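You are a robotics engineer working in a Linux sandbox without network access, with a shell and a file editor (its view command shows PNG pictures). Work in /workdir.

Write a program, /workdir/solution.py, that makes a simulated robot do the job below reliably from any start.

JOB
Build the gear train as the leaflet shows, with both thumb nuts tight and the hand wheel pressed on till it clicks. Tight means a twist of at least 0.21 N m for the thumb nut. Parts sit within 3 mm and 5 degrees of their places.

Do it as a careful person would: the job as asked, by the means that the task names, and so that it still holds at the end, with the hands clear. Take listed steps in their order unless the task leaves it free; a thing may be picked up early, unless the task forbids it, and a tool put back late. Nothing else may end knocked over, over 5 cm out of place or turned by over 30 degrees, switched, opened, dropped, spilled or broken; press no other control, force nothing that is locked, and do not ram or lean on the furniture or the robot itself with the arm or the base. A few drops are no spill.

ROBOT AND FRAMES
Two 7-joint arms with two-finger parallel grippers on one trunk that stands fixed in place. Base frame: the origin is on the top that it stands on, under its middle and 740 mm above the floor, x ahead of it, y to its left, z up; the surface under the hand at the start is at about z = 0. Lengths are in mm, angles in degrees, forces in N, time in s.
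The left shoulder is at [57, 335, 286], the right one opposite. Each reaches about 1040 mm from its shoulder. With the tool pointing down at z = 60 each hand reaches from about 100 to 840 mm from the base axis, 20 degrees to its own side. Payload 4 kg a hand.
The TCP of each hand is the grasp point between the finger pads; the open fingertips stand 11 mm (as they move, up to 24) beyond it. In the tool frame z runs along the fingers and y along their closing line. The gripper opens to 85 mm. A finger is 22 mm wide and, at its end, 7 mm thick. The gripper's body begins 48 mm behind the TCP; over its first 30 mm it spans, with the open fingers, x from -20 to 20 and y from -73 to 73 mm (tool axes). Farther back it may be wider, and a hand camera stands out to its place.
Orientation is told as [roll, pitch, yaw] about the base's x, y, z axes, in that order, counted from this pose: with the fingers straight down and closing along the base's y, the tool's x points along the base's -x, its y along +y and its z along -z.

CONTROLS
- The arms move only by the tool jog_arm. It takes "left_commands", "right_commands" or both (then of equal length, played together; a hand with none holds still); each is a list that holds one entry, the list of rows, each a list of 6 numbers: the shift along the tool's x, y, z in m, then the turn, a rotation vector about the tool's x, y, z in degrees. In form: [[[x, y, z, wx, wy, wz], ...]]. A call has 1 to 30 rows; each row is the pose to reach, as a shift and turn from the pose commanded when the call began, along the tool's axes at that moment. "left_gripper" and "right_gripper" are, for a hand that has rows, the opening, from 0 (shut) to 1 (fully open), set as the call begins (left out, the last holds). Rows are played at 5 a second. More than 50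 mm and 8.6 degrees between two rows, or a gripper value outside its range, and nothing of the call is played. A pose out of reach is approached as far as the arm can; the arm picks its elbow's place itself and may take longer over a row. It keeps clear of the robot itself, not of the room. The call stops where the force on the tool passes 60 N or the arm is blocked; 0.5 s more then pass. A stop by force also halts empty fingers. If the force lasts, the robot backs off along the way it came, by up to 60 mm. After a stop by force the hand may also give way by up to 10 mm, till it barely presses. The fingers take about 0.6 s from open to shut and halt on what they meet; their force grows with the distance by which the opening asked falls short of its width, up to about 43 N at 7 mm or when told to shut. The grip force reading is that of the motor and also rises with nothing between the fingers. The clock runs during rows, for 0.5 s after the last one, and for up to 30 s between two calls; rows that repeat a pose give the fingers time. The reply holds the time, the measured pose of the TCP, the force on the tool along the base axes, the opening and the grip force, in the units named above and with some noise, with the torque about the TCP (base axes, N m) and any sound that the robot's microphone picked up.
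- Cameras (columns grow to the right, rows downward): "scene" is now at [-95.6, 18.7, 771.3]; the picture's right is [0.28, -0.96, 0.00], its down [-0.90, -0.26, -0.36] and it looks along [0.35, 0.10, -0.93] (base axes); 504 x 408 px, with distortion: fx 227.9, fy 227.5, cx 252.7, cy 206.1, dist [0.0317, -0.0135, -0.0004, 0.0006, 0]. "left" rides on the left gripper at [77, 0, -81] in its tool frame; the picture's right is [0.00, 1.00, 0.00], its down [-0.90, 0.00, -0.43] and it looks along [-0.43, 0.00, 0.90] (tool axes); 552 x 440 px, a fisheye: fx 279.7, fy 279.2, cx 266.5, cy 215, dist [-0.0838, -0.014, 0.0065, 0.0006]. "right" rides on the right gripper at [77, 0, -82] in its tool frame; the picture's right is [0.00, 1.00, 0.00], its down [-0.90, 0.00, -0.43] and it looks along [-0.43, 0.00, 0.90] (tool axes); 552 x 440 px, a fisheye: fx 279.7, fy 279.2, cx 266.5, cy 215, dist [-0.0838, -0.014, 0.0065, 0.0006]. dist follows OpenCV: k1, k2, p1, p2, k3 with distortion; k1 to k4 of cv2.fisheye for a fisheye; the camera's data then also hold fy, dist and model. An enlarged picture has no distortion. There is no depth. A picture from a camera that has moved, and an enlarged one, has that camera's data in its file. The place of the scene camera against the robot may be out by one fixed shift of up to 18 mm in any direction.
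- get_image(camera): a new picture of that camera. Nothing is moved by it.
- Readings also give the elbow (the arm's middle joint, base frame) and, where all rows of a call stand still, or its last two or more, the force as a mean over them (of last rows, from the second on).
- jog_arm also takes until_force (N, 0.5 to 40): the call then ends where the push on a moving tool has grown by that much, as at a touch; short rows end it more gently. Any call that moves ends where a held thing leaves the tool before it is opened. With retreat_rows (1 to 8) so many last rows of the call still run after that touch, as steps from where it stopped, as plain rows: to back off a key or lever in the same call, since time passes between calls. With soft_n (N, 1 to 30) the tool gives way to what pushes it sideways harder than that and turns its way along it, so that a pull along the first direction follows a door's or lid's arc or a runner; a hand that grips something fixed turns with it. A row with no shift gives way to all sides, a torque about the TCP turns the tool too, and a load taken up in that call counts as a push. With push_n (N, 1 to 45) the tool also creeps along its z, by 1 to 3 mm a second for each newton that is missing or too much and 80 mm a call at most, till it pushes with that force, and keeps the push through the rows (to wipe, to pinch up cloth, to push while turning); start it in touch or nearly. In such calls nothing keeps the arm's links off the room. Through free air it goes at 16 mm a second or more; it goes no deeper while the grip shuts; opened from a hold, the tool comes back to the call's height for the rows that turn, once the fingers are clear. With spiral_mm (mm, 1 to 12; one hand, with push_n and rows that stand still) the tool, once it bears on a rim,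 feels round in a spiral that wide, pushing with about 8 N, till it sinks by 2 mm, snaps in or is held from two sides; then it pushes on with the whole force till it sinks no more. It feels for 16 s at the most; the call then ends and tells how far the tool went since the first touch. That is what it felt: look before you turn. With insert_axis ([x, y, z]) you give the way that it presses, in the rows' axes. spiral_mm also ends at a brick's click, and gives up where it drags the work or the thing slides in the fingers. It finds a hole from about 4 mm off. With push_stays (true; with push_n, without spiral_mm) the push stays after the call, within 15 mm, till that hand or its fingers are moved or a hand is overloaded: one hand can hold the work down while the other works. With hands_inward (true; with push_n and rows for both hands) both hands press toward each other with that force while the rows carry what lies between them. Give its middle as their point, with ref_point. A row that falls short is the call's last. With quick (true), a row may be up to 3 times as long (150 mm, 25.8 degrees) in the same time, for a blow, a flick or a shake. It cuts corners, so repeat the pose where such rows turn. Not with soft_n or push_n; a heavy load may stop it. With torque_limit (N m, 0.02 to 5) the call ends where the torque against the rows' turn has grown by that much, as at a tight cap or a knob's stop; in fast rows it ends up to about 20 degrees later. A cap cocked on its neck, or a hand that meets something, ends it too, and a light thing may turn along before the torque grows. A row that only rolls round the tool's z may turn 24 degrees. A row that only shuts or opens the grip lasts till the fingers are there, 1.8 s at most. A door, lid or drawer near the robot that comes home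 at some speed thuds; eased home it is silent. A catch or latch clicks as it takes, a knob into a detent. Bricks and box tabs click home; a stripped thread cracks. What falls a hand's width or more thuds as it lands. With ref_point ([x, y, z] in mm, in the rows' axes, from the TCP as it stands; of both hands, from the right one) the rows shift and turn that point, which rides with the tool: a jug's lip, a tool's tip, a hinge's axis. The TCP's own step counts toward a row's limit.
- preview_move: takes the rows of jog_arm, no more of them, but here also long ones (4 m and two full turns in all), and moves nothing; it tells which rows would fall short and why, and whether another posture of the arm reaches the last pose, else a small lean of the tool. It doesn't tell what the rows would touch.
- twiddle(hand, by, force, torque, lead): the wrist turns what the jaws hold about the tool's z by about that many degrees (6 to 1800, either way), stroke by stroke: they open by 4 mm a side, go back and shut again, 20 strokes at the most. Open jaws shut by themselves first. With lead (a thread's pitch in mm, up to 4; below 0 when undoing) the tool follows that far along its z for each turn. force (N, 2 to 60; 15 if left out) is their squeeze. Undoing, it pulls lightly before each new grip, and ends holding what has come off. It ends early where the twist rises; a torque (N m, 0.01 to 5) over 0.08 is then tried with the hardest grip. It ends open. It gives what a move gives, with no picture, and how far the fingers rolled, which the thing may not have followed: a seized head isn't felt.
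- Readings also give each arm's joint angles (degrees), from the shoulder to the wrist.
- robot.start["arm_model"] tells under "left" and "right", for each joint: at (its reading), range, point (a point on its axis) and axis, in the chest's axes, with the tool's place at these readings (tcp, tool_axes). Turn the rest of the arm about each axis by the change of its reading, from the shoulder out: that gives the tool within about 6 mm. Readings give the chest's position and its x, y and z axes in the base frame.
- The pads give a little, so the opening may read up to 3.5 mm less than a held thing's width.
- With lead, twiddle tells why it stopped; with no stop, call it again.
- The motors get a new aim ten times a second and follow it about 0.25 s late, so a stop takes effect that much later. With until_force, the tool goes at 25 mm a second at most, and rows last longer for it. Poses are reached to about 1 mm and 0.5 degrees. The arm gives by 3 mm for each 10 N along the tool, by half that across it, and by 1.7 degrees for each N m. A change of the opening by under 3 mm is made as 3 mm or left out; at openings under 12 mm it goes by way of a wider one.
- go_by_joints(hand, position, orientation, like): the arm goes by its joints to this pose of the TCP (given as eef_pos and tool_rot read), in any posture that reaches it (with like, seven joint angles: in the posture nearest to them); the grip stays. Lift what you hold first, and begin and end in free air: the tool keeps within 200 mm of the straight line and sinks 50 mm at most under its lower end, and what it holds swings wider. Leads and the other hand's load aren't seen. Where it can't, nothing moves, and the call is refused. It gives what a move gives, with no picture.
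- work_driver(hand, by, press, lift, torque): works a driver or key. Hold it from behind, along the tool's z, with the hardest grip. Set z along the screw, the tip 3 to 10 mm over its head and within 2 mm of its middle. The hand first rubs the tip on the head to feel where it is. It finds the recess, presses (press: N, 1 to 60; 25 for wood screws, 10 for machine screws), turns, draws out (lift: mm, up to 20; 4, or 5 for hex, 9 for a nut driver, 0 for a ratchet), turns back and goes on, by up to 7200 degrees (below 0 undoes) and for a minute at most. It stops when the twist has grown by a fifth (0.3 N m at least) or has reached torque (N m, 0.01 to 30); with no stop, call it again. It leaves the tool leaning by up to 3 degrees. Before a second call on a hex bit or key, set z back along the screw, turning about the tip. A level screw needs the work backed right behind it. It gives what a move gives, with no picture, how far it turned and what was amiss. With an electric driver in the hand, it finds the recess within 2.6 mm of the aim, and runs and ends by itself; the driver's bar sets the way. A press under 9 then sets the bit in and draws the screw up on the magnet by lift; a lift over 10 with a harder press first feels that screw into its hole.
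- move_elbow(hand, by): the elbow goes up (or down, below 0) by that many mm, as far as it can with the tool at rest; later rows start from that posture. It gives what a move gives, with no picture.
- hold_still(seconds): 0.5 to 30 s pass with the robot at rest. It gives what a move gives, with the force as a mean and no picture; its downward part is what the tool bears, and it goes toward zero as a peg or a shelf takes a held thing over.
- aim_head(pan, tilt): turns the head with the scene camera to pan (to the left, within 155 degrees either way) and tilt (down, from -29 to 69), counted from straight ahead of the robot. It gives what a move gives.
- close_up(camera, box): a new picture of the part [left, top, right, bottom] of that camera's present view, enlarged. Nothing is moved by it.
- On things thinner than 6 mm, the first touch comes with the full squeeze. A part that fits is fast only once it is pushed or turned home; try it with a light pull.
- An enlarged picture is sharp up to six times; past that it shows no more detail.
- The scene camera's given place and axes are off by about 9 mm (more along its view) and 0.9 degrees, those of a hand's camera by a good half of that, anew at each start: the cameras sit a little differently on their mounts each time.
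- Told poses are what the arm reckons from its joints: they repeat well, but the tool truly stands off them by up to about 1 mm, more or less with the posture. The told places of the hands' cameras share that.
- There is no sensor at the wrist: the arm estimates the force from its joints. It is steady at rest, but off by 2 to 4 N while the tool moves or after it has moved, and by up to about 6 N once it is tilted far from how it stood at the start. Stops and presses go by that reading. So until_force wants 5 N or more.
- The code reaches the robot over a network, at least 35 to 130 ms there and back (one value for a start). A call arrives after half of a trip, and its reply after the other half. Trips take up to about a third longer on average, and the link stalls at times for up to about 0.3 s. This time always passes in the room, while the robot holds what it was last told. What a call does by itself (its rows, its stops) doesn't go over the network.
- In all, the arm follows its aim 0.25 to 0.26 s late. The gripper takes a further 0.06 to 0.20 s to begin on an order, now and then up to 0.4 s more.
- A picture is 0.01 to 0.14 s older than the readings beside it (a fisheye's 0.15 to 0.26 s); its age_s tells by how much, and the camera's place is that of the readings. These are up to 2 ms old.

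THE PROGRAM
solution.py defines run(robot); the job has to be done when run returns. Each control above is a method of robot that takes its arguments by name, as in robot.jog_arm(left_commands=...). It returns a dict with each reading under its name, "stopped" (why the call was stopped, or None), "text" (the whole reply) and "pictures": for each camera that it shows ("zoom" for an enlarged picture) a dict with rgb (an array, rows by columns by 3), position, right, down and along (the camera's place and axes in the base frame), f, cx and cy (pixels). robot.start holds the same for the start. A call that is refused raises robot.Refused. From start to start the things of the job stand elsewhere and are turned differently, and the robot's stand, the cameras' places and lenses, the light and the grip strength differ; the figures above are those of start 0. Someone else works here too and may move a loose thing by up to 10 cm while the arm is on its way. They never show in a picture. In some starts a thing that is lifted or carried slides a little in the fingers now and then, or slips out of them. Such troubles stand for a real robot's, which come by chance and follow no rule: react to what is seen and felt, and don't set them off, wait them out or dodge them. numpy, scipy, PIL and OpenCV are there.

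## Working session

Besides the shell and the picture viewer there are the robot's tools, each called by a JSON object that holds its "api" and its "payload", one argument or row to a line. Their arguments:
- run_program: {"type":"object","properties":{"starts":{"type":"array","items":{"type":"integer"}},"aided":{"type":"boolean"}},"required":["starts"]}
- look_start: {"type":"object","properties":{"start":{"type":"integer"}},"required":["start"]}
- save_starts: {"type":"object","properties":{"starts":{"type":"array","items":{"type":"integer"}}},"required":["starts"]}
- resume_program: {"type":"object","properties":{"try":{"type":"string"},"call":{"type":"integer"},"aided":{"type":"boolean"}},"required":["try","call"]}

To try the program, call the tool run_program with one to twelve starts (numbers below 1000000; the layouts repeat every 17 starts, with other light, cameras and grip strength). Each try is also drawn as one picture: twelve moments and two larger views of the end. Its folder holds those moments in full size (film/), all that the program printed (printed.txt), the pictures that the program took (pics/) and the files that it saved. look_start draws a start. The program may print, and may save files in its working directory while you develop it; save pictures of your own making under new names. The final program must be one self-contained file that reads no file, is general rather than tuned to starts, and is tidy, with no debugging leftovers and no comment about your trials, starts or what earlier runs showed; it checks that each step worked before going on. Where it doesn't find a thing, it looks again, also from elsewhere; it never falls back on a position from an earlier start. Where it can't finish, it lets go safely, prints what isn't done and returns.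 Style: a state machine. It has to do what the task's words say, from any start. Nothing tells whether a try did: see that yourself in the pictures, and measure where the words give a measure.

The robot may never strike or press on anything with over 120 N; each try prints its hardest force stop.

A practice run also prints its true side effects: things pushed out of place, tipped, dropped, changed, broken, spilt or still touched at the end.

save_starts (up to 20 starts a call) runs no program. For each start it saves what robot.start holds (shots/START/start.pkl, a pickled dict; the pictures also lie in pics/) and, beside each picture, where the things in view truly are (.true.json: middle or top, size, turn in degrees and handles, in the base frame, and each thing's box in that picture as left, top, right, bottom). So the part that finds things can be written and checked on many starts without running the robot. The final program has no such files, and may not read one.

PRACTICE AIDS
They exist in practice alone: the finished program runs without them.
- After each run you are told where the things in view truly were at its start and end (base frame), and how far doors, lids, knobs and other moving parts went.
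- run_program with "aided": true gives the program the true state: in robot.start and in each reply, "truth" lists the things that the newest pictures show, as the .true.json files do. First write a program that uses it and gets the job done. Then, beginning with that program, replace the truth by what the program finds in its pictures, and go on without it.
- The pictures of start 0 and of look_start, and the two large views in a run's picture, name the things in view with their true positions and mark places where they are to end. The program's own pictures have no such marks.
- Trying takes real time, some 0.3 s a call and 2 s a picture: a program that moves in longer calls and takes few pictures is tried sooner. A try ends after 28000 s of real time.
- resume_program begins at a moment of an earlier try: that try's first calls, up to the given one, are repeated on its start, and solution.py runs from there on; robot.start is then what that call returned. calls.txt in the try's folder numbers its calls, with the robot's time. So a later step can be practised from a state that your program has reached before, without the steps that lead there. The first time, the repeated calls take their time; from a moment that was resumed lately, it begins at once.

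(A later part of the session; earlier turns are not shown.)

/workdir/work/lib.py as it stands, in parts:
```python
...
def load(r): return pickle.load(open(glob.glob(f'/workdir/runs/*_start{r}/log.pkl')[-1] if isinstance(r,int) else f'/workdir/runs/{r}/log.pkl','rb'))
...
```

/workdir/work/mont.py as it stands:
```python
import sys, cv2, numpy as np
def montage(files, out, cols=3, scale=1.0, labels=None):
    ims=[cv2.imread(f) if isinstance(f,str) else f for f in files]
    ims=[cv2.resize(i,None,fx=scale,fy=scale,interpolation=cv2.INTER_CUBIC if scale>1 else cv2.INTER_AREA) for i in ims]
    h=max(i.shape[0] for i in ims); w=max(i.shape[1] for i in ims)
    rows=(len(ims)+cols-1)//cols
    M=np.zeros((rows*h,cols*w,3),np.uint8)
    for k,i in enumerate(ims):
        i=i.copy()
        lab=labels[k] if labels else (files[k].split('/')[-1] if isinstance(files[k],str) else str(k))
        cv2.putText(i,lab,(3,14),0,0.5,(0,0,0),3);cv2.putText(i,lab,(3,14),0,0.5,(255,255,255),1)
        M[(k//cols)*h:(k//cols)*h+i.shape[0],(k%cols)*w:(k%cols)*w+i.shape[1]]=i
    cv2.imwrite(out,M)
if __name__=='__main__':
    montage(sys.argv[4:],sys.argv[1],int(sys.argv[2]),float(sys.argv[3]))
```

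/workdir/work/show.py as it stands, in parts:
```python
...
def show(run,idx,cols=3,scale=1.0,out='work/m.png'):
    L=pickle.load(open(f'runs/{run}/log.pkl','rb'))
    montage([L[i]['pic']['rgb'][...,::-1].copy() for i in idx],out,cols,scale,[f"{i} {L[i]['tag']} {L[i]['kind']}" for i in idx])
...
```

```bash
cd /workdir; cat src/30_arm.py src/40_room.py
```

```text
# ---------------------------------------------------------------------------- the arms

FULL_OPENING = 85.0
PAD_HALF_WIDTH = 11.0
TRAVEL_HEIGHT = 128.0       # of the TCP, with the empty fingers over everything but the leaflet
PARK_HEIGHT = 320.0
WRIST_TURN_LIMIT = 150.0
WRIST_RANGE = (258.0, 720.0)  # from the shoulder to the wrist's centre
TOUCH_FORCE = 9.0
STILL = [0.0] * 6


def finger_reach(opening):
    """How far the fingertips stand beyond the TCP."""
    return math.sqrt(57.15 ** 2 - (opening / 2 - 6) ** 2) - 33.15


def hand_spheres(opening):
    """Spheres (x, y, z, radius) in the tool frame that cover the hand and the wrist."""
    tip, pad = finger_reach(opening), opening / 2
    finger = [(x, pad + 3.5, tip - 4, 4) for x in (-8, -3, 3, 8)]
    finger += [(x, pad + 7, tip - rise, 7.5) for x in (-5, 5) for rise in (13, 22, 31)]
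    finger += [(x, pad + 12 + (42 - pad) * k, tip - 42 - 24 * k, 11 + 6 * k)
               for x in (-6, 6) for k in (0, 0.33, 0.67, 1)]
    finger += [(0, 54, -72, 23), (0, 22, -72, 27), (60, 22, -152, 31)]
    middle = [(0, 0, -112, 42), (-42, 0, -100, 26), (50, 0, -105, 25), (84, 0, -99, 27)]
    middle += [(0, 0, -rise, 50) for rise in range(150, 311, 40)]
    return np.array(finger + [(x, -y, z, r) for x, y, z, r in finger] + middle, float)


class Link:
    """Calls the robot and keeps its newest readings."""

    def __init__(self, robot):
        self.robot = robot
        self.readings = robot.start
        self.sounds = []

    def __call__(self, control, **arguments):
        try:
            reply = getattr(self.robot, control)(**arguments)
        except self.robot.Refused as refusal:
            raise Setback(f"{control} was refused: {refusal}") from refusal
        if "left_eef_pos" in reply:
            self.readings = reply
        self.sounds += re.findall(r"heard: (.*)", reply["text"])
        return reply


class Arm:
    def __init__(self, link, side):
        self.link, self.side = link, side
        self.sign = 1.0 if side == "left" else -1.0
        start = link.robot.start
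        model = start["arm_model"][side]
        joints = np.array(model["point"])
        self.shoulder = np.array([*joints[0, :2], joints[1, 2]]) + start["chest position"]
        self.hand_length = np.linalg.norm(model["tcp"] - joints[5])
        self.mount = np.zeros(6)    # the camera's shift and turn from where it is told to be
        self.plate = None           # the plate's placement as this arm sees it
        self.rest = np.array([*(self.shoulder + 370 * direction(80 * self.sign))[:2],
                              PARK_HEIGHT, 80 * self.sign, 0.0])
        self.parked = False
        self.camera = start["pictures"][side]
        self.camera_pose = self.axes.T @ np.array(
            [self.camera["position"] - self.position]
            + [self.camera[axis] for axis in ("right", "down", "along")]).T

    def reading(self, name):
        return self.link.readings[f"{self.side}_{name}"]

    @property
    def position(self):
        return np.array(self.reading("eef_pos"), float)

    @property
    def axes(self):
        turn = Rotation.from_euler("xyz", self.reading("tool_rot"), degrees=True)
        return turn.as_matrix() @ TOOL_DOWN

    @property
    def opening(self):
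        return self.reading("gripper_width")

    @property
    def pose(self):
        """The present pose, with its heading wound as the wrist's last joint is."""
        position, axes = self.position, self.axes
        heading = bearing(axes[:, 1]) + 90.0
        lean = math.degrees(math.asin(axes[:, 2] @ direction(heading)))
        wound = self.azimuth(position) - self.sign * self.reading("joint angles")[6]
        return np.array([*position, wound + wrap(heading - wound), lean])

    def azimuth(self, points):
        return bearing(np.asarray(points)[..., :2] - self.shoulder[:2])

    def wound(self, point, heading, lean=0.0):
        """A pose whose heading is wound so that the wrist's last joint allows it."""
        azimuth = self.azimuth(point)
        return np.array([*point[:3], azimuth + wrap(heading - azimuth), lean])

    def wrist_turn(self, poses):
        return np.abs(np.asarray(poses)[..., 3] - self.azimuth(poses))

    def in_range(self, poses, spare=0.0):
        """A quick test of reach; the robot's own preview has the last word."""
        poses = np.atleast_2d(poses)
        wrists = poses[:, :3] - self.hand_length * attitude(poses)[:, :, 2] - self.shoulder
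        spans = np.linalg.norm(wrists, axis=1)
        return bool(spans.min() > WRIST_RANGE[0] + spare and spans.max() < WRIST_RANGE[1] - spare
                    and np.linalg.norm(wrists[:, :2], axis=1).min() > 150)

    def rows(self, poses):
        axes = self.axes
        shifts = (poses[:, :3] - self.position) @ axes / 1000.0
        turns = Rotation.from_matrix(axes.T @ attitude(poses)).as_rotvec(degrees=True)
        for before, turn in zip(turns, turns[1:]):      # keep on turning past half a turn
            whole = 360.0 * turn / (np.linalg.norm(turn) + 1e-9)
            turn += whole * round((before - turn) @ whole / 360.0 ** 2)
        return np.hstack([shifts, turns]).tolist()

    def reaches(self, waypoints):
        poses = subdivide([self.pose, *waypoints], 1000.0, 40.0)
        reply = self.link("preview_move", **{f"{self.side}_commands": [self.rows(poses)]})
        return "fall short" not in reply["text"]

    def jog(self, rows, opening=None, **options):
        options[f"{self.side}_commands"] = [rows]
        if opening is not None:
            options[f"{self.side}_gripper"] = min(1.0, opening / FULL_OPENING)
        self.parked = False
        return self.link("jog_arm", **options)

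    def follow(self, waypoints, step=36.0, opening=None):
        """Moves through free air, and makes sure of having arrived."""
        poses = subdivide([self.pose, *waypoints], step, 7.5)
        for batch in np.array_split(poses, math.ceil(len(poses) / 20)):
            rows = self.rows(batch)
            reply = self.jog(rows + rows[-1:], opening)
            if reply["stopped"]:
                raise Setback(f"the {self.side} arm was {reply['stopped'].split(';')[0]}")
            if np.linalg.norm(self.position - batch[-1, :3]) > 6:
                raise Setback(f"the {self.side} arm fell short")

    def settle(self, pose):
        """Moves to a pose nearby and trims what the arm misses it by."""
        self.follow([pose])
        for _ in range(2):
            error = pose - self.pose
            if math.hypot(*error[:2]) > 0.6 or abs(error[3]) > 0.3:
                self.follow([self.pose + 0.6 * error])

    def rise(self, z):
        if self.position[2] < z - 1:
            self.follow([at_height(self.pose, z)])

    def lower(self, z, force=TOUCH_FORCE):
        """Goes straight down to a height; tells whether a touch ended that."""
        down = self.axes.T @ UP * (z - self.position[2])
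        count = min(29, max(1, math.ceil(np.linalg.norm(down) / 4)))
        rows = [[*(down * (i + 1) / count / 1000.0), 0.0, 0.0, 0.0] for i in range(count)]
        return bool(self.jog(rows + rows[-1:], until_force=force)["stopped"])

    def raise_elbow(self):
        """Undoes the sideways drift of the elbow that long moves bring."""
        _, lift, twist = self.reading("joint angles")[:3]
        if abs(twist) > 35 and lift > 5:
            self.link("move_elbow", hand=self.side, by=300)

    def set_opening(self, opening):
        self.jog([STILL] * 4, opening)

    def look(self, points):
        """An enlarged view of the points from the hand's camera."""
        self.link("hold_still", seconds=0.5)
        offset, right, down, along = (self.axes @ self.camera_pose).T
        whole = dict(self.camera, position=self.position + offset, right=right, down=down,
                     along=along)
        return View(enlarge(self.link, self.side, View(whole, self.mount), points, 0.8), self.mount)


# ---------------------------------------------------------------------------- the bench

TRUNK_RADIUS = 52.0
ARM_BASE_RADIUS = 52.0


def block(centre, top, radius=0.0, half=(0.0, 0.0), yaw=0.0):
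    """An upright prism over a rectangle that is grown by a radius."""
    return [centre[0], centre[1], yaw, half[0], half[1], radius, top]


def part_blocks(part, margin=3.0):
    if part.kind is not BRIDGE and not part.fallen:
        return [block(part.foot, part.foot[2] + top + margin, radius * 1.1 + margin)
                for radius, _, top in part.kind.profile]
    blocks = []
    for solid in part.solids:
        centre = solid.mean(0)
        half = np.abs(to_local(np.array([*centre, part.yaw]), solid)).max(0)
        blocks.append(block(centre, centre[2] + half[2] + margin, margin, half, part.yaw))
    return blocks


def clearances(blocks, spheres):
    """How far each sphere (x, y, z, radius) is from the nearest block."""
    x, y, yaw, half_x, half_y, radius, top = np.asarray(blocks, float).T
    cos, sin = np.cos(np.radians(yaw)), np.sin(np.radians(yaw))
    dx, dy = spheres[..., 0, None] - x, spheres[..., 1, None] - y
    beside = np.hypot(np.maximum(np.abs(dx * cos + dy * sin) - half_x, 0),
                      np.maximum(np.abs(dy * cos - dx * sin) - half_y, 0)) - radius
    above = spheres[..., 2, None] - top
    gaps = np.hypot(np.maximum(beside, 0), np.maximum(above, 0))
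    return (gaps + np.minimum(np.maximum(beside, above), 0)).min(-1) - spheres[..., 3]


def clearance(blocks, body, poses):
    """How near a body of spheres in the tool frame comes to the blocks at these poses."""
    poses = np.atleast_2d(poses)
    centres = np.einsum("pij,sj->psi", attitude(poses), body[:, :3]) + poses[:, None, :3]
    radii = np.broadcast_to(body[:, 3:], (*centres.shape[:2], 1))
    return clearances(blocks, np.concatenate([centres, radii], -1)).min()


@dataclass
class Bench:
    """Where things stand, as last seen."""

    arms: list
    plate: np.ndarray = None
    leaflet: np.ndarray = None      # the middle of its front edge; its own y runs backward
    parts: list = field(default_factory=list)   # the loose ones
    mounted: list = field(default_factory=list)

    def fixture_blocks(self):
        plate, yaw = self.plate, self.plate[3]
        rack, stand = to_base(plate, [RACK_OFFSET, (0, STAND_OFFSET, 0)])
        posts = to_base(plate, [(s, STAND_OFFSET, 0) for s in (-STAND_POST, STAND_POST)])
        return [block(plate, PLATE_TOP, 1, PLATE_HALF, yaw),
                block(plate, PIN_TOP + 3, 7, (PIN_ROW_HALF, 0), yaw),
                block(stand, RACK_TOP, 1, STAND_HALF, yaw),
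                *(block(post, STAND_TOP + 6, 2, (6, STAND_HALF[1]), yaw) for post in posts),
                block(rack, RACK_TOP, 1, RACK_HALF, yaw),
                *(block(to_base(plate, np.add(RACK_OFFSET, (s, 0, 0))), 22, 5)
                  for s in RACK_PEGS)]

    def standing_blocks(self):
        """The robot's own feet, the leaflet as a stair, and whatever lies behind the leaflet."""
        blocks = [block((0, 0), 1000, TRUNK_RADIUS)]
        blocks += [block(arm.shoulder, arm.shoulder[2], ARM_BASE_RADIUS) for arm in self.arms]
        if self.leaflet is not None:
            back, top = LEAFLET_RIDGE
            for share in np.linspace(0, 1, 14, endpoint=False):
                half = (LEAFLET_HALF_WIDTH, (LEAFLET_DEPTH - share * back) / 2)
                centre = to_base(self.leaflet, (0, LEAFLET_DEPTH - half[1], 0))
                blocks.append(block(centre, top * (share + 1 / 14) + 8, 8, half, self.leaflet[3]))
            behind = to_base(self.leaflet, (0, LEAFLET_DEPTH + 500, 0))
            blocks.append(block(behind, top, 0, (1000, 500), self.leaflet[3]))
        return blocks

    def blocks(self, without=None):
        others = [part for part in self.parts + self.mounted if part is not without]
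        return (self.standing_blocks() + self.fixture_blocks()
                + [piece for part in others for piece in part_blocks(part)])

    def give_way_to(self, arm):
        for other in self.arms:
            if other is not arm and not other.parked:
                other.rise(TRAVEL_HEIGHT)
                self.travel(other, other.rest)
                other.parked = True

    def is_table(self, point):
        return True

    def routes(self, arm, start, end, body, without=None):
        """Ways between two poses that keep the body clear, straight or by one corner."""
        blocks = self.blocks(without)
        least = min(4.0, clearance(blocks, body, [start, end]) - 0.5)
        spots = [start[:2], end[:2]]
        spots += [(arm.shoulder + reach * direction(arm.sign * angle))[:2]
                  for reach in range(270, 661, 65) for angle in range(-90, 91, 12)]
        corners = [arm.wound((*spot, high[2]), like[3], like[4])
                   for spot in spots for like in (end, start)
                   for high in sorted((start, end), key=lambda pose: -pose[2])]
        corners.sort(key=lambda c: round(distance(start, c) + distance(c, end) - c[2] / 4))
        ways = [[corner, end] for corner in corners if arm.wrist_turn(corner) < WRIST_TURN_LIMIT]
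        for way in ([[end]] if abs(start[2] - end[2]) < 80 else []) + ways:
            poses = subdivide([start, *way], 15.0, 8.0)
            if arm.in_range(poses) and clearance(blocks, body, poses) >= least:
                yield way

    def way_to(self, arm, end, body=None, opening=None):
        arm.raise_elbow()
        if body is None:
            body = np.vstack([hand_spheres(width) for width in (arm.opening, opening or 0)])
        ways = itertools.islice(self.routes(arm, arm.pose, end, body), 12)
        return next(filter(arm.reaches, ways), None)

    def travel(self, arm, end, body=None, step=36.0, opening=None):
        way = self.way_to(arm, end, body, opening)
        if not way:
            raise Setback(f"no clear way for the {arm.side} arm")
        arm.follow(way, step, opening)

    def visit(self, arm, point, turns, heights=(TRAVEL_HEIGHT, 180.0)):
        """Takes the open hand to places from which its camera sees a point; yields at each."""
        for turn, z in zip(turns, itertools.cycle(heights)):
            heading = arm.azimuth(point) + turn
            offset = (point - 35 * direction(heading) - arm.shoulder) * (1, 1, 0)
            reach = np.clip(np.linalg.norm(offset), 275, 680)
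            place = arm.shoulder + reach * direction(bearing(offset))
            pose = arm.wound((*place[:2], z), heading)
            if (distance(pose, point) > 260 or arm.wrist_turn(pose) > WRIST_TURN_LIMIT
                    or clearance(self.blocks(), hand_spheres(FULL_OPENING), pose) < 15):
                continue
            self.give_way_to(arm)
            way = self.way_to(arm, pose, opening=FULL_OPENING)
            if way:
                arm.follow(way, opening=FULL_OPENING)
                yield pose
```

```bash
cd /workdir; cat src/50_plan.py src/70_task.py
```

```text
# ---------------------------------------------------------------------------- planning

FINGER_ROOM = 16.0          # how much wider than a part the fingers open
FINGER_GAP = 1.8            # between the fingertips and what a part stands on
CARRY_HEIGHT = 98.0         # of a carried part's lowest point
UPRIGHT_LEANS = (0, 10, -10, 20, -20, 30, -30, 38, -38)
LEAN_RANGE = (-40.0, 56.0)  # beyond it the camera or the wrist comes too near the table


def held_width(part):
    """An upright part is held by its hub, a fallen one where it is widest."""
    return 2 * part.kind.radius if part.fallen else part.kind.width


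def hand_at(arm, part, heading, lean=0.0):
    """The hand's pose for taking a part."""
    axes = attitude((0, 0, 0, heading, lean))
    dip = PAD_HALF_WIDTH * axes[2, 0]   # of the pads' low corner under their middle
    if part.fallen and part.kind is not BRIDGE:
        _, bottom, top = max(part.kind.profile)
        tips = part.place((0, 0, (bottom + top) / 2)) + 7.0 * axes[:, 2]
    else:
        tips = part.place((0, 0, part.kind.grip)) + abs(dip) * UP + 0.9 * dip * direction(heading)
    floor = 0.0 if part.kind is BRIDGE else part.bottom
    tips[2] = max(tips[2], floor + FINGER_GAP + abs(dip))
    return arm.wound(tips - finger_reach(held_width(part)) * axes[:, 2], heading, lean)


@dataclass
class Grip:
    """How a part sits in a hand."""

    arm: Arm
    kind: Kind
    width: float
    foot: np.ndarray    # in the tool frame
    lean: float         # the hand's lean at which the part is upright
    sense: float        # 1 where the part's yaw is the hand's heading, -1 where it is opposite

    @classmethod
    def taking(cls, arm, part, pose):
        sense = 1.0 if abs(wrap(part.yaw - pose[3])) < 90 else -1.0
        foot = (part.foot - pose[:3]) @ attitude(pose) * (1, 0, 1)
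        return cls(arm, part.kind, held_width(part), foot, pose[4] + sense * part.tilt, sense)

    def part_at(self, pose):
        return Part(self.kind, pose[:3] + attitude(pose) @ self.foot,
                    pose[3] + 90 * (1 - self.sense), self.sense * (self.lean - pose[4]))

    def pose_for(self, foot, heading):
        """The pose that has the part at this point, as nearly upright as the hand can."""
        lean = float(np.clip(self.lean, *LEAN_RANGE))
        return self.arm.wound(foot - attitude((0, 0, 0, heading, lean)) @ self.foot, heading, lean)

    def lifted(self, pose, bottom=CARRY_HEIGHT):
        return at_height(pose, pose[2] + bottom - self.part_at(pose).bottom)

    def standing(self, spot, heading):
        """The lowest pose over a spot of the table that the part and the fingers allow."""
        pose = self.lifted(self.pose_for(spot, heading), spot[2])
        axes = attitude(pose)
        corner = finger_reach(self.width) * axes[2, 2] - PAD_HALF_WIDTH * abs(axes[2, 0])
        return at_height(pose, max(pose[2], spot[2] + FINGER_GAP - corner))

    @property
    def body(self):
        held = self.part_at(np.zeros(5)).points[::2] @ attitude(np.zeros(5))
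        return np.vstack([hand_spheres(self.width), np.c_[held, np.full(len(held), 2.0)]])


@dataclass
class Plan:
    arm: Arm
    heading: float          # at the grasp
    lean: float
    goal_heading: float
    spot: np.ndarray = None     # where the part is set down on its way; None: on its pin


class Planner:
    """Chooses the arm and the grasp, and a free spot where no grasp leads straight to the pin."""

    def __init__(self, bench):
        self.bench = bench

    def room_at(self, arm, pose, width, blocks):
        """The room that the open hand has on its way down to a pose; below 0 if it has none."""
        way = subdivide([at_height(pose, TRAVEL_HEIGHT + 20), pose], 20.0, 8.0)
        if arm.wrist_turn(pose) > WRIST_TURN_LIMIT or not arm.in_range(way):
            return -math.inf
        body = hand_spheres(width + FINGER_ROOM)
        if clearance([block((0, 0), 0, 1e4)], body[body[:, 3] > 12], pose) < 2:
            return -math.inf
        return clearance(blocks, body, way)

    def clear_ones(self, arm, poses, width, blocks, awkwardness=lambda pose: 0.0):
        """Those of the poses that the hand has room for, the most relaxed first."""
        rooms = [self.room_at(arm, pose, width, blocks) for pose in poses]
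        options = [(arm.wrist_turn(pose) / 15 + awkwardness(pose) - min(room, 14.0), pose)
                   for pose, room in zip(poses, rooms) if room > 0]
        return [pose for _, pose in sorted(options, key=lambda option: option[0])]

    def grasps(self, arm, part, leans):
        def awkwardness(pose):
            righting = Grip.taking(arm, part, pose).lean
            tilt_left = abs(righting - np.clip(righting, *LEAN_RANGE))
            return 10 * tilt_left + max(abs(pose[4] - 8), abs(righting - 8))

        every = 180 if part.kind is BRIDGE or part.fallen else 15
        poses = [hand_at(arm, part, part.yaw + turn, lean)
                 for lean in leans for turn in range(0, 360, every)]
        blocks = self.bench.blocks(without=part)
        return self.clear_ones(arm, poses, held_width(part), blocks,
                               awkwardness if part.fallen else lambda pose: abs(pose[4]))

    def seat_holds(self, arm, step):
        """The clear poses for holding a part on its pin, with the fingers across the row."""
        if arm.plate is None:
            return []
        seated = Part(step.kind, to_base(arm.plate, (step.station, 0, step.let_go)))
        poses = [hand_at(arm, seated, arm.plate[3] + turn) for turn in (0, 180)]
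        return self.clear_ones(arm, poses, step.kind.width, self.bench.standing_blocks())

    def free_spots(self, part, step):
        """Upright places for a part from which some arm can take it straight to its pin."""
        bench = self.bench
        blocks = bench.blocks(without=part)
        placers = [arm for arm in bench.arms if self.seat_holds(arm, step)]
        posts = [(0, 0)] + [arm.shoulder for arm in bench.arms]
        options = []
        for along, across in itertools.product(range(-330, 331, 30), range(-240, 121, 30)):
            spot = Part(part.kind, to_base(bench.plate, (along, across, 0)), bench.plate[3])
            room = clearances(blocks, np.c_[spot.points, 0 * spot.points[:, 0]]).min()
            handy = any(arm.in_range(hand_at(arm, spot, 0), spare=35) for arm in placers)
            aside = min(distance(spot.foot, post) for post in posts)
            if room > 22 and handy and aside > 165 and bench.is_table(spot.foot):
                cost = distance(spot.foot, part.foot) / 10 + math.hypot(along, across) / 20
                options.append((cost - min(room, 50), spot.foot))
        return [spot for _, spot in sorted(options, key=lambda option: option[0])]

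    def releases(self, grip, part, spots):
        """The spots where the hand can set the part down, each with its pose there."""
        blocks = self.bench.blocks(without=part)
        turns = [90 * (1 - grip.sense)] if part.kind is BRIDGE else range(0, 360, 20)
        for spot in spots:
            poses = [grip.standing(spot, self.bench.plate[3] + turn) for turn in turns]
            for pose in self.clear_ones(grip.arm, poses, grip.width, blocks)[:1]:
                yield spot, pose

    def way_to_grasp(self, grip, grasp):
        arm = grip.arm
        self.bench.give_way_to(arm)
        arm.raise_elbow()
        hover = at_height(grasp, max(TRAVEL_HEIGHT, grip.lifted(grasp)[2]))
        ways = self.bench.routes(arm, arm.pose, hover, hand_spheres(grip.width + FINGER_ROOM))
        return next((way for way in itertools.islice(ways, 2) if arm.reaches([*way, grasp])), None)

    def leads_on(self, grip, part, there, grasp, goal):
        """Whether the arm, having gone that way to the grasp, can carry the part to the goal."""
        lifted = grip.lifted(grasp)
        carries = self.bench.routes(grip.arm, lifted, grip.lifted(goal), grip.body, without=part)
        return any(grip.arm.reaches([*there, lifted, *carry, goal])
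                   for carry in itertools.islice(carries, 2))

    def straight_to_pin(self, arm, part, step):
        goals = [] if part.fallen else self.seat_holds(arm, step)
        for grasp in self.grasps(arm, part, (0,))[:6] if goals else []:
            grip = Grip.taking(arm, part, grasp)
            there = self.way_to_grasp(grip, grasp)
            for goal in goals if there else []:
                reversed_bridge = abs(wrap(grip.part_at(goal).yaw - arm.plate[3])) > 90
                if part.kind is BRIDGE and reversed_bridge:
                    continue
                if self.leads_on(grip, part, there, grasp, goal):
                    return Plan(arm, grasp[3], 0.0, goal[3])
        return None

    def by_way_of_spot(self, arm, part, step):
        leans = np.linspace(*LEAN_RANGE, 25) if part.fallen else UPRIGHT_LEANS
        grasps = self.grasps(arm, part, leans)[:30]
        spots = self.free_spots(part, step) if grasps else []
        for grasp in grasps:
            grip = Grip.taking(arm, part, grasp)
            there = self.way_to_grasp(grip, grasp)
            releases = self.releases(grip, part, spots if there else [])
            for spot, goal in itertools.islice(releases, 0, 9, 3):
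                if self.leads_on(grip, part, there, grasp, goal):
                    return Plan(arm, grasp[3], grasp[4], goal[3], spot)
        return None

    def plan(self, part, step):
        pin = to_base(self.bench.plate, (step.station, 0, 0))

        def strain(arm):
            stretch = max(abs(distance(point, arm.shoulder) - 470) for point in (part.foot, pin))
            return stretch + 40 * arm.parked

        for way in (self.straight_to_pin, self.by_way_of_spot):
            for arm in sorted(self.bench.arms, key=strain):
                plan = way(arm, part, step)
                if plan:
                    return plan
        raise Setback(f"no arm can take the {part.kind.name}")


# ---------------------------------------------------------------------------- the job

STATES_PER_STEP = 90        # after so many states without a finished step, it gives up
MESH_TURNS = (12, -12, 6, -6, 18, 0, -15, 9, -3, 15, -9, 3)
NUT_TORQUE = 0.3
PRESS_FORCE = 45.0


class Builder:
    """The state machine: each state is a method that returns the next one."""

    def __init__(self, robot):
        self.link = Link(robot)
        self.arms = [Arm(self.link, side) for side in ("left", "right")]
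        self.bench = Bench(self.arms)
        self.eyes = Eyes(self.link, self.bench)
        self.planner = Planner(self.bench)
        self.steps = list(STEPS)
        self.patience = STATES_PER_STEP
        self.part = None    # the one being worked on, as it last stood
        self.plan = None
        self.grip = None    # while a part is held
        self.fastened = False

    @property
    def step(self):
        return self.steps[0]

    @property
    def arm(self):
        return self.plan.arm

    def run(self):
        state = self.survey
        while state and self.steps and self.patience > 0:
            self.patience -= 1
            try:
                state = state()
            except Setback as setback:
                print(f"{self.step.kind.name}: {setback}")
                self.patience -= 5
                state = self.recover
        self.finish()

    # ------------------------------------------------------------------ getting to know the bench

    def survey(self):
        for arm in self.arms:
            arm.rise(PARK_HEIGHT)
        for arm in self.arms:
            if not arm.parked:
                arm.follow([arm.rest], opening=FULL_OPENING)
                arm.parked = True
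        self.eyes.survey()
        return self.calibrate

    def calibrate(self):
        middle = to_base(self.bench.plate, (0, 20, 0))
        for arm in self.arms:
            if arm.plate is None:
                stops = self.bench.visit(arm, middle, (-120, -60, 0, 60, 120))
                self.eyes.calibrate(arm, [self.eyes.view_plate(arm) for _ in stops])
        return self.find

    def find(self):
        pin = to_base(self.bench.plate, (self.step.station, 0, 0))
        known = [part for part in self.bench.parts if part.kind is self.step.kind]
        if not known:
            return self.search
        self.part = min(known, key=lambda part: distance(part.foot, pin) + 1000 * part.fallen)
        return self.examine if self.part.doubtful else self.choose_grasp

    def search(self):
        """Looks from elsewhere: with the head turned, then with the hands' cameras."""
        def found():
            return any(part.kind is self.step.kind for part in self.bench.parts)

        self.bench.give_way_to(None)
        for pan in (0, 60, -60):
            self.eyes.look_round(pan)
            if found():
                return self.find
        return None

    def examine(self):
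        """Finds from several sides how a part lies that does not plainly stand on the table."""
        part = self.part
        arm = min(self.arms, key=lambda arm: abs(distance(arm.shoulder, part.foot) - 470))
        stops = self.bench.visit(arm, part.middle, (-90, 0, 90), (TRAVEL_HEIGHT,))
        self.eyes.examine(part, [arm.look(disc(part.middle, 75)) for _ in stops])
        return self.find

    # ------------------------------------------------------------------ fetching a part

    def choose_grasp(self):
        self.plan = self.planner.plan(self.part, self.step)
        return self.approach

    def grasp_pose(self):
        heading = self.plan.heading
        if self.part.kind is BRIDGE or self.part.fallen:
            heading += wrap(2 * (self.part.yaw - heading)) / 2
        return hand_at(self.arm, self.part, heading, self.plan.lean)

    def approach(self):
        """Comes down in stages and looks at each, since things may be moved meanwhile."""
        arm, part = self.arm, self.part
        width = held_width(part)
        hover = at_height(self.grasp_pose(), TRAVEL_HEIGHT)
        self.bench.travel(arm, hover, opening=width + FINGER_ROOM)
        near = max(part.points[:, 2].max() + 12, 48) + finger_reach(width)
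        for height in (TRAVEL_HEIGHT, near):
            if height < TRAVEL_HEIGHT:
                arm.follow([at_height(self.grasp_pose(), TRAVEL_HEIGHT - 5)])
                self.descend(height)
            expected = part.middle
            seen = self.eyes.confirm(arm, part, height)
            room = self.planner.room_at(arm, self.grasp_pose(), width, self.bench.blocks(part))
            if not seen or distance(expected, part.middle) > 25 or room < -1:
                arm.rise(TRAVEL_HEIGHT)
                return self.find
        return self.grasp

    def descend(self, z):
        if self.arm.lower(z):
            raise Setback("the fingers met something on the way down")

    def grasp(self):
        arm, part = self.arm, self.part
        pose = self.grasp_pose()
        arm.settle(at_height(pose, arm.position[2]))
        self.descend(pose[2])
        arm.set_opening(0)
        if not -4 < arm.opening - held_width(part) < 5:
            raise Setback(f"the fingers closed to {arm.opening} mm")
        self.grip = Grip.taking(arm, part, arm.pose)
        self.bench.parts.remove(part)
        self.eyes.note_grip(self.grip)
        if self.plan.spot is None and distance(arm.position, self.on_pin(0)) < 4:
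            return self.seat
        arm.follow([self.grip.lifted(arm.pose)], step=20)
        self.check_grip()
        return self.carry

    def holding(self):
        return self.grip is not None and -5 < self.arm.opening - self.grip.width < 6

    def check_grip(self):
        if not self.holding():
            raise Setback("it has slipped out of the fingers")
        self.eyes.check_grip(self.grip)

    def on_pin(self, z):
        pin = to_base(self.arm.plate, (self.step.station, 0, z))
        return self.grip.pose_for(pin, self.plan.goal_heading)

    def goal(self):
        if self.plan.spot is None:
            return self.on_pin(self.step.entry + 5)
        return self.grip.standing(self.plan.spot, self.plan.goal_heading)

    def carry(self):
        self.bench.travel(self.arm, self.grip.lifted(self.goal()), self.grip.body, step=28)
        self.check_grip()
        return self.align if self.plan.spot is None else self.set_down

    def set_down(self):
        arm, pose = self.arm, self.goal()
        arm.follow([self.grip.lifted(pose)])
        arm.lower(pose[2] - 2)
        if arm.position[2] > pose[2] + 6 or not self.holding():
            raise Setback("it did not reach the table")
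        self.bench.parts.append(self.grip.part_at(arm.pose))
        self.let_go()
        return self.find

    def let_go(self):
        self.arm.set_opening(self.grip.width + FINGER_ROOM - 2)
        self.grip = None
        self.arm.rise(TRAVEL_HEIGHT)

    # ------------------------------------------------------------------ fitting it

    def align(self):
        if abs(self.grip.lean) > 10:
            raise Setback("it has turned in the fingers")
        self.arm.settle(self.goal())
        return self.seat

    def foot_height(self):
        return self.grip.part_at(self.arm.pose).foot[2]

    def seat(self):
        """Lowers the part down its pin, feeling for the pin and for the gaps between teeth."""
        arm, step = self.arm, self.step
        self.link.sounds.clear()
        turns, spirals = iter(MESH_TURNS), 3
        while self.foot_height() > step.let_go + 1.5 and spirals:
            arm.lower(self.on_pin(step.let_go - 2)[2])
            if not self.holding():
                raise Setback("it has slipped out of the fingers")
            gap = self.foot_height() - step.let_go
            turn = next(turns, None) if step.meshes and gap < TOOTH_HEIGHT + 2 else None
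            if gap > 1.5 and turn is not None:
                clear = at_height(arm.pose, self.on_pin(step.let_go + TOOTH_HEIGHT + 1.5)[2])
                arm.follow([clear, np.array([*clear[:3], self.on_pin(0)[3] + turn, clear[4]])])
            elif gap > 1.5:
                arm.jog([STILL] * 5, push_n=10, spiral_mm=3)
                spirals -= 1
        if self.foot_height() > step.entry - 3:
            raise Setback("it does not go onto its pin")
        if step.kind is NUT:
            return self.tighten
        self.let_go()
        return self.press if step.kind is WHEEL else self.inspect

    def tighten(self):
        for _ in range(6):
            reply = self.link("twiddle", hand=self.arm.side, by=1800, force=15, torque=NUT_TORQUE,
                              lead=THREAD_LEAD)
            if reply["stopped"]:
                break
        self.fastened = "rose to the torque" in (reply["stopped"] or "")
        self.let_go()
        return self.inspect

    def press(self):
        """Pushes on the wheel with the shut fingertips till it clicks."""
        arm, step = self.arm, self.step
        top = step.seat + WHEEL.height + finger_reach(0)
        arm.set_opening(0)
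        arm.settle(arm.wound(to_base(arm.plate, (step.station, 0, top + 6)), arm.pose[3]))
        arm.lower(top - 3)
        arm.jog([STILL] * 15, push_n=PRESS_FORCE)
        arm.jog([[0.0, 0.0, -0.008 * row, 0.0, 0.0, 0.0] for row in (1, 2, 3, 3)])
        self.fastened = any("snap" in sound or "click" in sound for sound in self.link.sounds)
        arm.rise(TRAVEL_HEIGHT)
        arm.set_opening(WHEEL.width + FINGER_ROOM)
        return self.inspect

    def inspect(self):
        step = self.step
        part = self.eyes.part_on_pin(self.arm, step)
        if part is None:
            raise Setback("it is not on its pin")
        if abs(part.foot[2] - step.seat) > 2.5 or step.kind in (NUT, WHEEL) and not self.fastened:
            self.bench.parts.append(part)
            raise Setback("it is not home")
        self.bench.mounted.append(part)
        self.steps.pop(0)
        self.patience = STATES_PER_STEP
        self.fastened = False
        return self.find

    # ------------------------------------------------------------------ when things go wrong

    def recover(self):
        if self.holding():
            return self.put_aside
        self.grip = None
        if self.bench.plate is None:
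            return self.survey
        for arm in self.arms:
            if not arm.parked:
                arm.set_opening(arm.opening + FINGER_ROOM)
                arm.rise(TRAVEL_HEIGHT)
        self.bench.give_way_to(None)
        self.eyes.look_round(0)
        return self.calibrate

    def put_aside(self):
        """Finds a free spot for the held part, so that it can be taken afresh."""
        arm, grip, part = self.arm, self.grip, self.part
        arm.rise(grip.lifted(arm.pose)[2])
        spots = self.planner.free_spots(part, self.step)[:24:3] + [part.foot * (1, 1, 0)]
        for spot, pose in self.planner.releases(grip, part, spots):
            if self.bench.way_to(arm, grip.lifted(pose), grip.body):
                self.plan = replace(self.plan, goal_heading=pose[3], spot=spot)
                return self.carry
        return None

    def finish(self):
        try:
            if self.holding():
                self.arm.lower(self.grip.lifted(self.arm.pose, -2)[2])
                self.let_go()
            self.bench.give_way_to(None)
        except Setback as setback:
            print(f"While clearing the hands: {setback}")
        if self.steps:
            print("Not done:", ", ".join(step.kind.name for step in self.steps))


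def run(robot):
    Builder(robot).run()
```

```bash
cd /workdir; cat dev/aid.py dev/log.py dev/states.py work/lib.py work/t_cal.py work/show.py; ls runs; ls work; nproc; free -g
```

```text
# ======== aided eyes
KINDS={k.name:k for k in (RED,YELLOW,GREEN,SPACER,PINION,PILLAR,BRIDGE,NUT,WHEEL)}
class Eyes:
    def __init__(s,link,bench): s.link=link; s.bench=bench
    def take(s,truth):
        b=s.bench
        for t in truth or []:
            if t['name']=='leaflet': b.leaflet=np.array([*(np.array([*t['centre'][:2],0])-96.5*direction(t['yaw']+90)),t['yaw']])
            if t['name']=='bearing bridge' and b.plate is None: b.plate=np.array([*(np.array([*t['centre'][:2],0])-85*direction(t['yaw']+90)),t['yaw']])
        for t in truth or []:
            if t['name'] in KINDS:
                f=np.array([*t['centre'][:2],t['foot_top_z'][0]]); l=to_local(b.plate,f)
                if abs(l[0])<115 and abs(l[1])<10: continue
                k=KINDS[t['name']]; same=[p for p in b.parts if p.kind is k]
                near=[p for p in same if distance(p.foot,f)<20]
                if not near: print('NEW/MOVED',t['name'],t['centre']) if CUR['tag']!='survey' else 0
                if near or (same and k not in(NUT,PILLAR)): p=(near or same)[0]; p.foot=f; p.yaw=t['yaw'] if k is BRIDGE else 0
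                else: p=Part(k,f,t['yaw'] if k is BRIDGE else 0); b.parts.append(p)
                if 5<t['tilt']<175: print('TILTED',t['name'],t['centre'],t['tilt']); p.doubtful=True
    def tiles(s,pan):
        s.link('aim_head',pan=pan,tilt=66); s.link('hold_still',seconds=0.5)
        r=s.link('get_image',camera='scene'); whole=View(r['pictures']['scene']); s.take(list(s.link.robot.start['truth'] if s.bench.plate is None else [])+list(r['truth']))
        for x,y in itertools.product((130,460),(-370,0,370)):
            enlarge(s.link,'scene',whole,rectangle((200,215),0)+(x,y,0))
        return whole
    def survey(s):
        CUR['tag']='survey'; whole=s.tiles(0)
        CUR['tag']='plate'; enlarge(s.link,'scene',whole,to_base(s.bench.plate,rectangle((160,95),10,5)+(0,28,0)))
        CUR['tag']='leaflet'; enlarge(s.link,'scene',whole,to_base(s.bench.leaflet,[(x,y,z) for x in(-250,250) for y,z in((-40,0),(150,290))]))
        CUR['tag']='parked'
        for arm in s.bench.arms: arm.look(disc(arm.rest[:3]*(1,1,0)+(60,-arm.sign*60,0),220))
    def look_round(s,pan):
        CUR['tag']='refresh'; k=CUR['b'].step.kind
        s.bench.parts=[p for p in s.bench.parts if p.kind is not k]; s.tiles(pan)
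    def view_plate(s,arm):
        CUR['tag']='cal'; return arm.look(to_base(s.bench.plate,rectangle((140,80),10,5)+(0,28,0)))
    def calibrate(s,arm,views): arm.plate=s.bench.plate.copy(); det('  cal views',len(views))
    def examine(s,part,views): CUR['b'].patience=0
    def confirm(s,arm,part,height):
        CUR['tag']='confirm'
        arm.look(np.concatenate([part.points,disc(part.foot,110 if height>120 else 75)]))
        c=[t for t in LOG[-1]['truth'] if t['name']==part.kind.name and distance(t['centre'],part.foot)<110]
        if not c: det('   unseen by truth'); return True
        t=min(c,key=lambda t:distance(t['centre'],part.foot))
        if distance(t['centre'],part.foot)>3: print('MOVED',part.kind.name,part.foot,t['centre'],'hand z',arm.position[2])
        part.foot=np.array([*t['centre'][:2],t['foot_top_z'][0]])
        if part.kind is BRIDGE: part.yaw=t['yaw']
        s.take(LOG[-1]['truth'])
        return True
    def note_grip(s,grip): s.check_grip(grip,'note')
    def check_grip(s,grip,tag='hold'):
        CUR['tag']=tag; pts=grip.part_at(grip.arm.pose).points
        grip.arm.look(np.concatenate([pts+d for d in np.vstack([np.eye(3),-np.eye(3)])*15]))
    def part_on_pin(s,arm,step):
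        CUR['tag']='seat'; f=to_base(arm.plate,(step.station,0,step.seat))
        arm.look(np.concatenate([disc(f,120 if step.kind is BRIDGE else 45),disc(f+UP*step.kind.height,30)]))
        c=[t for t in LOG[-1]['truth'] if t['name']==step.kind.name and distance(t['centre'],f)<10]
        det('   seated?',c)
        if not c or abs(c[0]['foot_top_z'][0]-step.seat)>1.1 or c[0]['tilt']>2: print('BAD SEAT',step.kind.name,[(t['foot_top_z'],t['tilt']) for t in c])
        return Part(step.kind,np.array([*f[:2],c[0]['foot_top_z'][0] if c else step.seat]),arm.plate[3])

# ======== dev logging
import pickle, time as _time
np.set_printoptions(precision=1,suppress=True,linewidth=200)
LOG=[]; DET=open('detail.txt','w'); CUR={}
def det(*a): print(*a,file=DET); DET.flush()
_call=Link.__call__
def _logged(self,control,**k):
    CUR['all']=CUR.get('all',0)+1
    if CUR['all']>1500 or _time.process_time()>900: raise RuntimeError('dev cap')
    r=_call(self,control,**k); b=CUR.get('b')
    st=CUR.get('state','')
    if control=='preview_move':
        if 'fall short' in r['text']: det('     preview',r['text'][:170])
        return r
    if control in('close_up','get_image'):
        for n,p in r['pictures'].items():
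            LOG.append(dict(state=st,tag=CUR.get('tag'),cam=k['camera'],pic=p,truth=r.get('truth'),read={a:v for a,v in self.readings.items() if a not in('pictures','truth','text')},step=len(STEPS)-len(b.steps),grip=b.grip and dict(width=b.grip.width,foot=b.grip.foot.copy(),lean=b.grip.lean,sense=b.grip.sense),kind=b.part.kind.name if b.part else None))
        CUR['n']=CUR.get('n',0)+1
        return r
    CUR['n']=CUR.get('n',0)+1
    side='left' if 'left_commands' in k else 'right' if 'right_commands' in k else k.get('hand')
    if control in('move_elbow','go_by_joints'): det('  ',control,np.array(r[side+'_joint angles']),r['stopped'] or '')
    elif side:
        arm=[a for a in b.arms if a.side==side][0]; s=''
        if b.part is not None and r.get('truth'):
            c=[t for t in r['truth'] if t['name']==b.part.kind.name]
            if c:
                t=min(c,key=lambda t:np.linalg.norm(np.array(t['centre'])-arm.position)); v=arm.axes.T@(np.array(t['centre'])-arm.position)
                s=f"| {t['centre']} rel {v} tilt {t['tilt']} z {t['foot_top_z']}"
                if b.grip is not None and st in('carry','grasp','set_down','seat','align') and arm.opening<b.part.kind.width+4:
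                    if CUR.get('g') is not b.grip: CUR['g']=b.grip; CUR['v']=v
                    if np.linalg.norm(v-CUR['v'])>2 or (t['tilt']>3 and st!='seat'): s+=' !!SLIDE'; print('SLIDE',b.part.kind.name,st,v-CUR['v'],t['tilt']); CUR['v']=v
        ex=[x[:90] for x in r['text'].split('\n') if not x.startswith(('left_','right_','chest','head pan','time')) and 'allow' not in x and 'stopped in' not in x]
        opts={a:v for a,v in k.items() if 'commands' not in a and a!='hand'}
        det(f"  {CUR['n']} {r['time']} {side[0]} {arm.pose} w{arm.opening} F{np.array(r[side+'_wrist_force'])}",opts or '',(r['stopped'] or '')[-150:-60] if control=='jog_arm' and 'commanded' in (r['stopped'] or '') else r['stopped'] or '',ex or '',s)
    return r
Link.__call__=_logged
def _wrap(name):
    f=getattr(Builder,name)
    def g(self):
        CUR['b']=self; CUR['state']=name; det(name.upper(),self.steps[0].kind.name if self.steps else '', 'cpu',round(_time.process_time()))
        try: r=f(self)
        except Setback as e: det('SETBACK',e); raise
        if name=='choose_grasp':
            p=self.plan; det('  plan',p.arm.side,self.part.foot,round(p.heading),p.lean,round(p.goal_heading),p.spot)
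            if p.spot is not None: print('relay',self.part.kind.name,p.arm.side,p.lean)
        return r
    setattr(Builder,name,g)
for _n in STATES: 
    if hasattr(Builder,_n): _wrap(_n)
_run=run
def run(robot):
    try: _run(robot)
    finally:
        pickle.dump(LOG,open('log.pkl','wb')); det('END cpu',_time.process_time())
STATES='survey calibrate find search examine choose_grasp approach grasp carry set_down align seat tighten press inspect recover put_aside finish'.split()
import glob,pickle,sys,os
src=''.join(open(f).read() for f in sorted(glob.glob('/workdir/src/*.py')))
exec(compile(src,'solution_src','exec'))
sys.path.insert(0,'/workdir/work')
from mont import montage
np.set_printoptions(precision=2,suppress=True,linewidth=200)
KINDS={k.name:k for k in (RED,YELLOW,GREEN,SPACER,PINION,PILLAR,BRIDGE,NUT,WHEEL)}
def load(r): return pickle.load(open(glob.glob(f'/workdir/runs/*_start{r}/log.pkl')[-1] if isinstance(r,int) else f'/workdir/runs/{r}/log.pkl','rb'))
FULL=[54,57,61,62,64,66]; PART=[20,22,27,28]; SURV=[68,69,70,72,73,75,76,77,80,82,84]
def tparts(truth): return [Part(KINDS[t['name']],np.array([*t['centre'][:2],t['foot_top_z'][0]]),t['yaw'] if t['name']=='bearing bridge' else 0) for t in truth or [] if t['name'] in KINDS and t['tilt']<3]
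def tplate(L):
    t=[t for e in L[:8] for t in e['truth'] if t['name']=='bearing bridge'][0]
    return np.array([*(np.array([*t['centre'][:2],0])-85*direction(t['yaw']+90)),t['yaw']])
def tleaf(L):
    t=[t for e in L[:9] for t in e['truth'] if t['name']=='leaflet'][0]
    return np.array([*(np.array([*t['centre'][:2],0])-96.5*direction(t['yaw']+90)),t['yaw']])
from lib import *
def sights(L,cam,tag='cal'):
    out=[]; wood=None
    for e in L:
        if e['cam']==cam and e['tag']==tag and 'dist' not in e['pic']:
            w=wood_colour(e['pic']['rgb']); wood=w if w is not None else wood
            out.append(Sight(e['pic'],np.zeros(6),wood))
    return out
if __name__=='__main__':
  for r in FULL+PART+SURV[:5]:
    L=load(r); pl=tplate(L)
    for cam in('left','right'):
        S=sights(L,cam)
        def at(x):
            for s in S: s.remount(x[:6])
            return [to_base(pl+(x[6],x[7],0,x[8]),slab((127.5+x[9],46+x[10]),2+x[11],10,9))]
        x=fit(S,('grey','black'),at,[4,4,4,.7,.7,.7,10,10,2,2,2,3],(12,8,4,2,1.5,1)); a=fit.last
        def at2(y):
            for s in S: s.remount(y[:6])
            return [to_base(pl+(y[6],y[7],0,y[8]),slab((112+y[9],13+y[10]),21,22,9)+(0,85,0))]
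        y=fit(S,('white',),at2,[4,4,4,.7,.7,.7,10,10,2,.1,.1],(12,8,4,2,1.5,1))
        print(r,cam[0],len(S),x,np.array(a),'| bridge-plate',(y[:9]-x[:9]).round(1),np.array(fit.last)[1:])
import sys,pickle,cv2; sys.path.insert(0,'work')
from mont import montage
def show(run,idx,cols=3,scale=1.0,out='work/m.png'):
    L=pickle.load(open(f'runs/{run}/log.pkl','rb'))
    montage([L[i]['pic']['rgb'][...,::-1].copy() for i in idx],out,cols,scale,[f"{i} {L[i]['tag']} {L[i]['kind']}" for i in idx])
if __name__=='__main__':
    show(sys.argv[1],[int(x) for x in sys.argv[4:]],int(sys.argv[2]),float(sys.argv[3]))
002_start3
003_start3
004_start3
005_start3
006_start3
007_start3
008_start12
009_start12
010_start13
010_start15
010_start29
010_start30
010_start32
010_start46
011_start47
012_start47
014_start20
014_start22
014_start27
014_start28
015_start54
015_start57
015_start61
015_start62
015_start64
015_start66
016_start68
016_start69
016_start70
016_start72
016_start73
016_start75
016_start76
016_start77
016_start80
016_start82
016_start84
cal1.py
cal2.py
col.py
col2.py
dev.py
e1.py
e2.py
e3.py
e4.py
e5.py
e6.py
e7.py
lib.py
m.png
m1.png
m2.png
m3r.npy
m3r_b.npy
meas.py
meas2.py
meas3.py
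meas4.py
mk.sh
mont.py
show.py
src_ctx2
t_cal.py
vis.py
2
               total        used        free      shared  buff/cache   available
Mem:               3           0           3           0           0           3
Swap:              0           0           0
```

```bash
cd /workdir; python3 - <<'E'
import sys; sys.path.insert(0,'work')
from lib import *
L=load(54)
for i,e in enumerate(L[:40]): print(i,e['tag'],e['cam'],e['kind'],e['pic']['rgb'].shape, round(e['pic']['f']), 'dist' in e['pic'], len(e['truth'] or []))
E
python3 work/show.py 015_start54 3 0.7 0 1 2 3 4 5 6 7 8
```

```text
0 survey scene None (408, 504, 3) 200 True 14
1 survey scene None (408, 504, 3) 802 False 14
2 survey scene None (408, 504, 3) 827 False 14
3 survey scene None (408, 504, 3) 800 False 14
4 survey scene None (408, 504, 3) 956 False 14
5 survey scene None (408, 504, 3) 1000 False 14
6 survey scene None (408, 504, 3) 954 False 14
7 plate scene None (408, 504, 3) 1252 False 14
8 leaflet scene None (408, 504, 3) 717 False 14
9 parked left None (552, 552, 3) 421 False 14
10 parked right None (552, 552, 3) 415 False 16
11 cal left None (552, 552, 3) 168 False 15
12 cal left None (552, 552, 3) 416 False 15
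13 cal left None (552, 552, 3) 326 False 15
14 cal left None (552, 552, 3) 336 False 15
15 cal left None (552, 552, 3) 348 False 15
16 cal right None (552, 552, 3) 223 False 12
17 cal right None (552, 552, 3) 351 False 12
18 cal right None (552, 552, 3) 314 False 12
19 cal right None (552, 552, 3) 295 False 12
20 cal right None (552, 552, 3) 284 False 12
21 confirm right red gear (552, 552, 3) 502 False 13
22 confirm right red gear (552, 552, 3) 603 False 13
23 note right red gear (552, 552, 3) 874 False 13
24 hold right red gear (552, 552, 3) 875 False 13
25 hold right red gear (552, 552, 3) 866 False 12
26 confirm right red gear (552, 552, 3) 452 False 12
27 confirm right red gear (552, 552, 3) 576 False 12
28 note right red gear (552, 552, 3) 794 False 12
29 hold right red gear (552, 552, 3) 793 False 12
30 hold right red gear (552, 552, 3) 794 False 12
31 seat right red gear (552, 552, 3) 1205 False 12
32 confirm left yellow gear (552, 552, 3) 455 False 15
33 confirm left yellow gear (552, 552, 3) 580 False 15
34 note left yellow gear (552, 552, 3) 903 False 15
35 hold left yellow gear (552, 552, 3) 905 False 15
36 hold left yellow gear (552, 552, 3) 880 False 15
37 confirm right yellow gear (552, 552, 3) 456 False 12
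38 confirm right yellow gear (552, 552, 3) 576 False 12
39 confirm right yellow gear (552, 552, 3) 448 False 12
```

View /workdir/work/m.png

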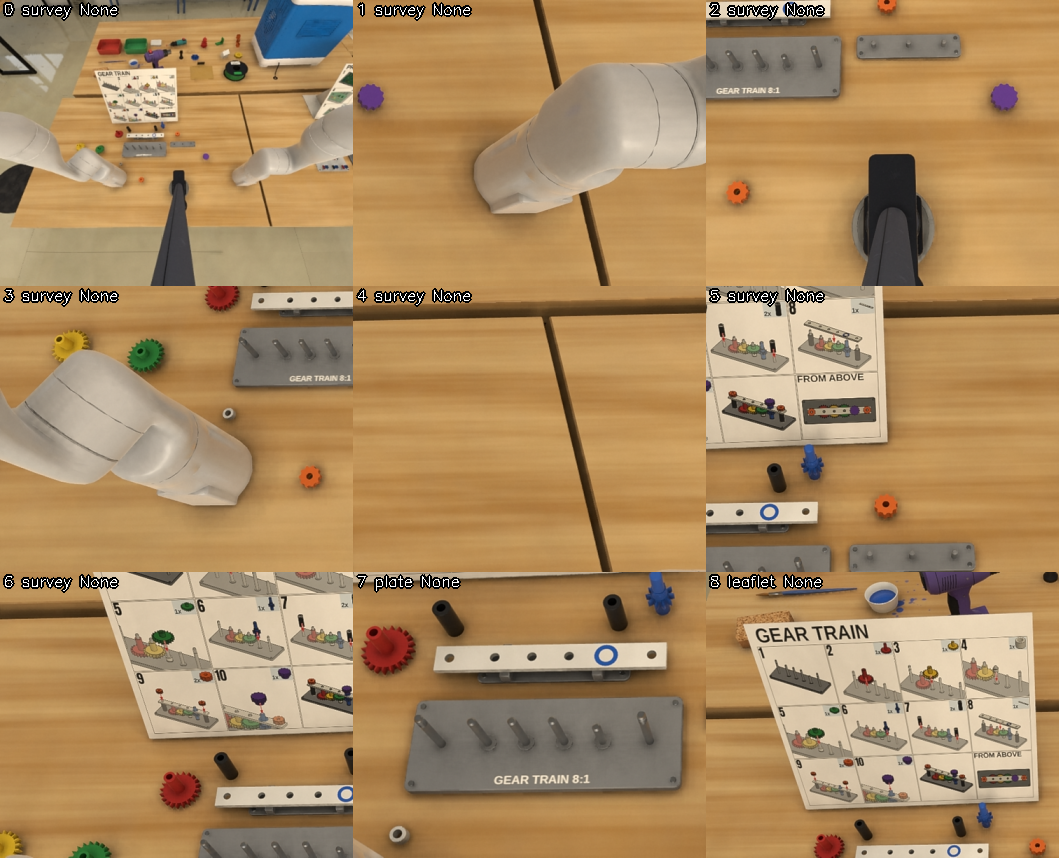

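```bash
cd /workdir; python3 - <<'E'
import sys; sys.path.insert(0,'work')
from lib import *
L=load(54)
idx=[i for i,e in enumerate(L) if e['tag']=='confirm']
print([(i,L[i]['kind'][:6]) for i in idx])
idx=[i for i,e in enumerate(L) if e['tag']=='seat']
print([(i,L[i]['kind'][:6]) for i in idx])
from show import show
show('015_start54',[i for i,e in enumerate(L) if e['tag']=='confirm'][:30],6,0.42)
show('015_start54',idx,4,0.55,'work/m1.png')
E
```

```text
[(21, 'red ge'), (22, 'red ge'), (26, 'red ge'), (27, 'red ge'), (32, 'yellow'), (33, 'yellow'), (37, 'yellow'), (38, 'yellow'), (39, 'yellow'), (40, 'yellow'), (45, 'short '), (46, 'short '), (50, 'short '), (51, 'short '), (56, 'green '), (57, 'green '), (61, 'green '), (62, 'green '), (67, 'blue p'), (68, 'blue p'), (73, 'long p'), (74, 'long p'), (79, 'long p'), (80, 'long p'), (85, 'bearin'), (86, 'bearin'), (91, 'thumb '), (92, 'thumb '), (102, 'thumb '), (103, 'thumb '), (108, 'thumb '), (109, 'thumb '), (114, 'hand w'), (115, 'hand w')]
[(31, 'red ge'), (44, 'yellow'), (55, 'short '), (66, 'green '), (72, 'blue p'), (78, 'long p'), (84, 'long p'), (90, 'bearin'), (107, 'thumb '), (113, 'thumb ')]
```

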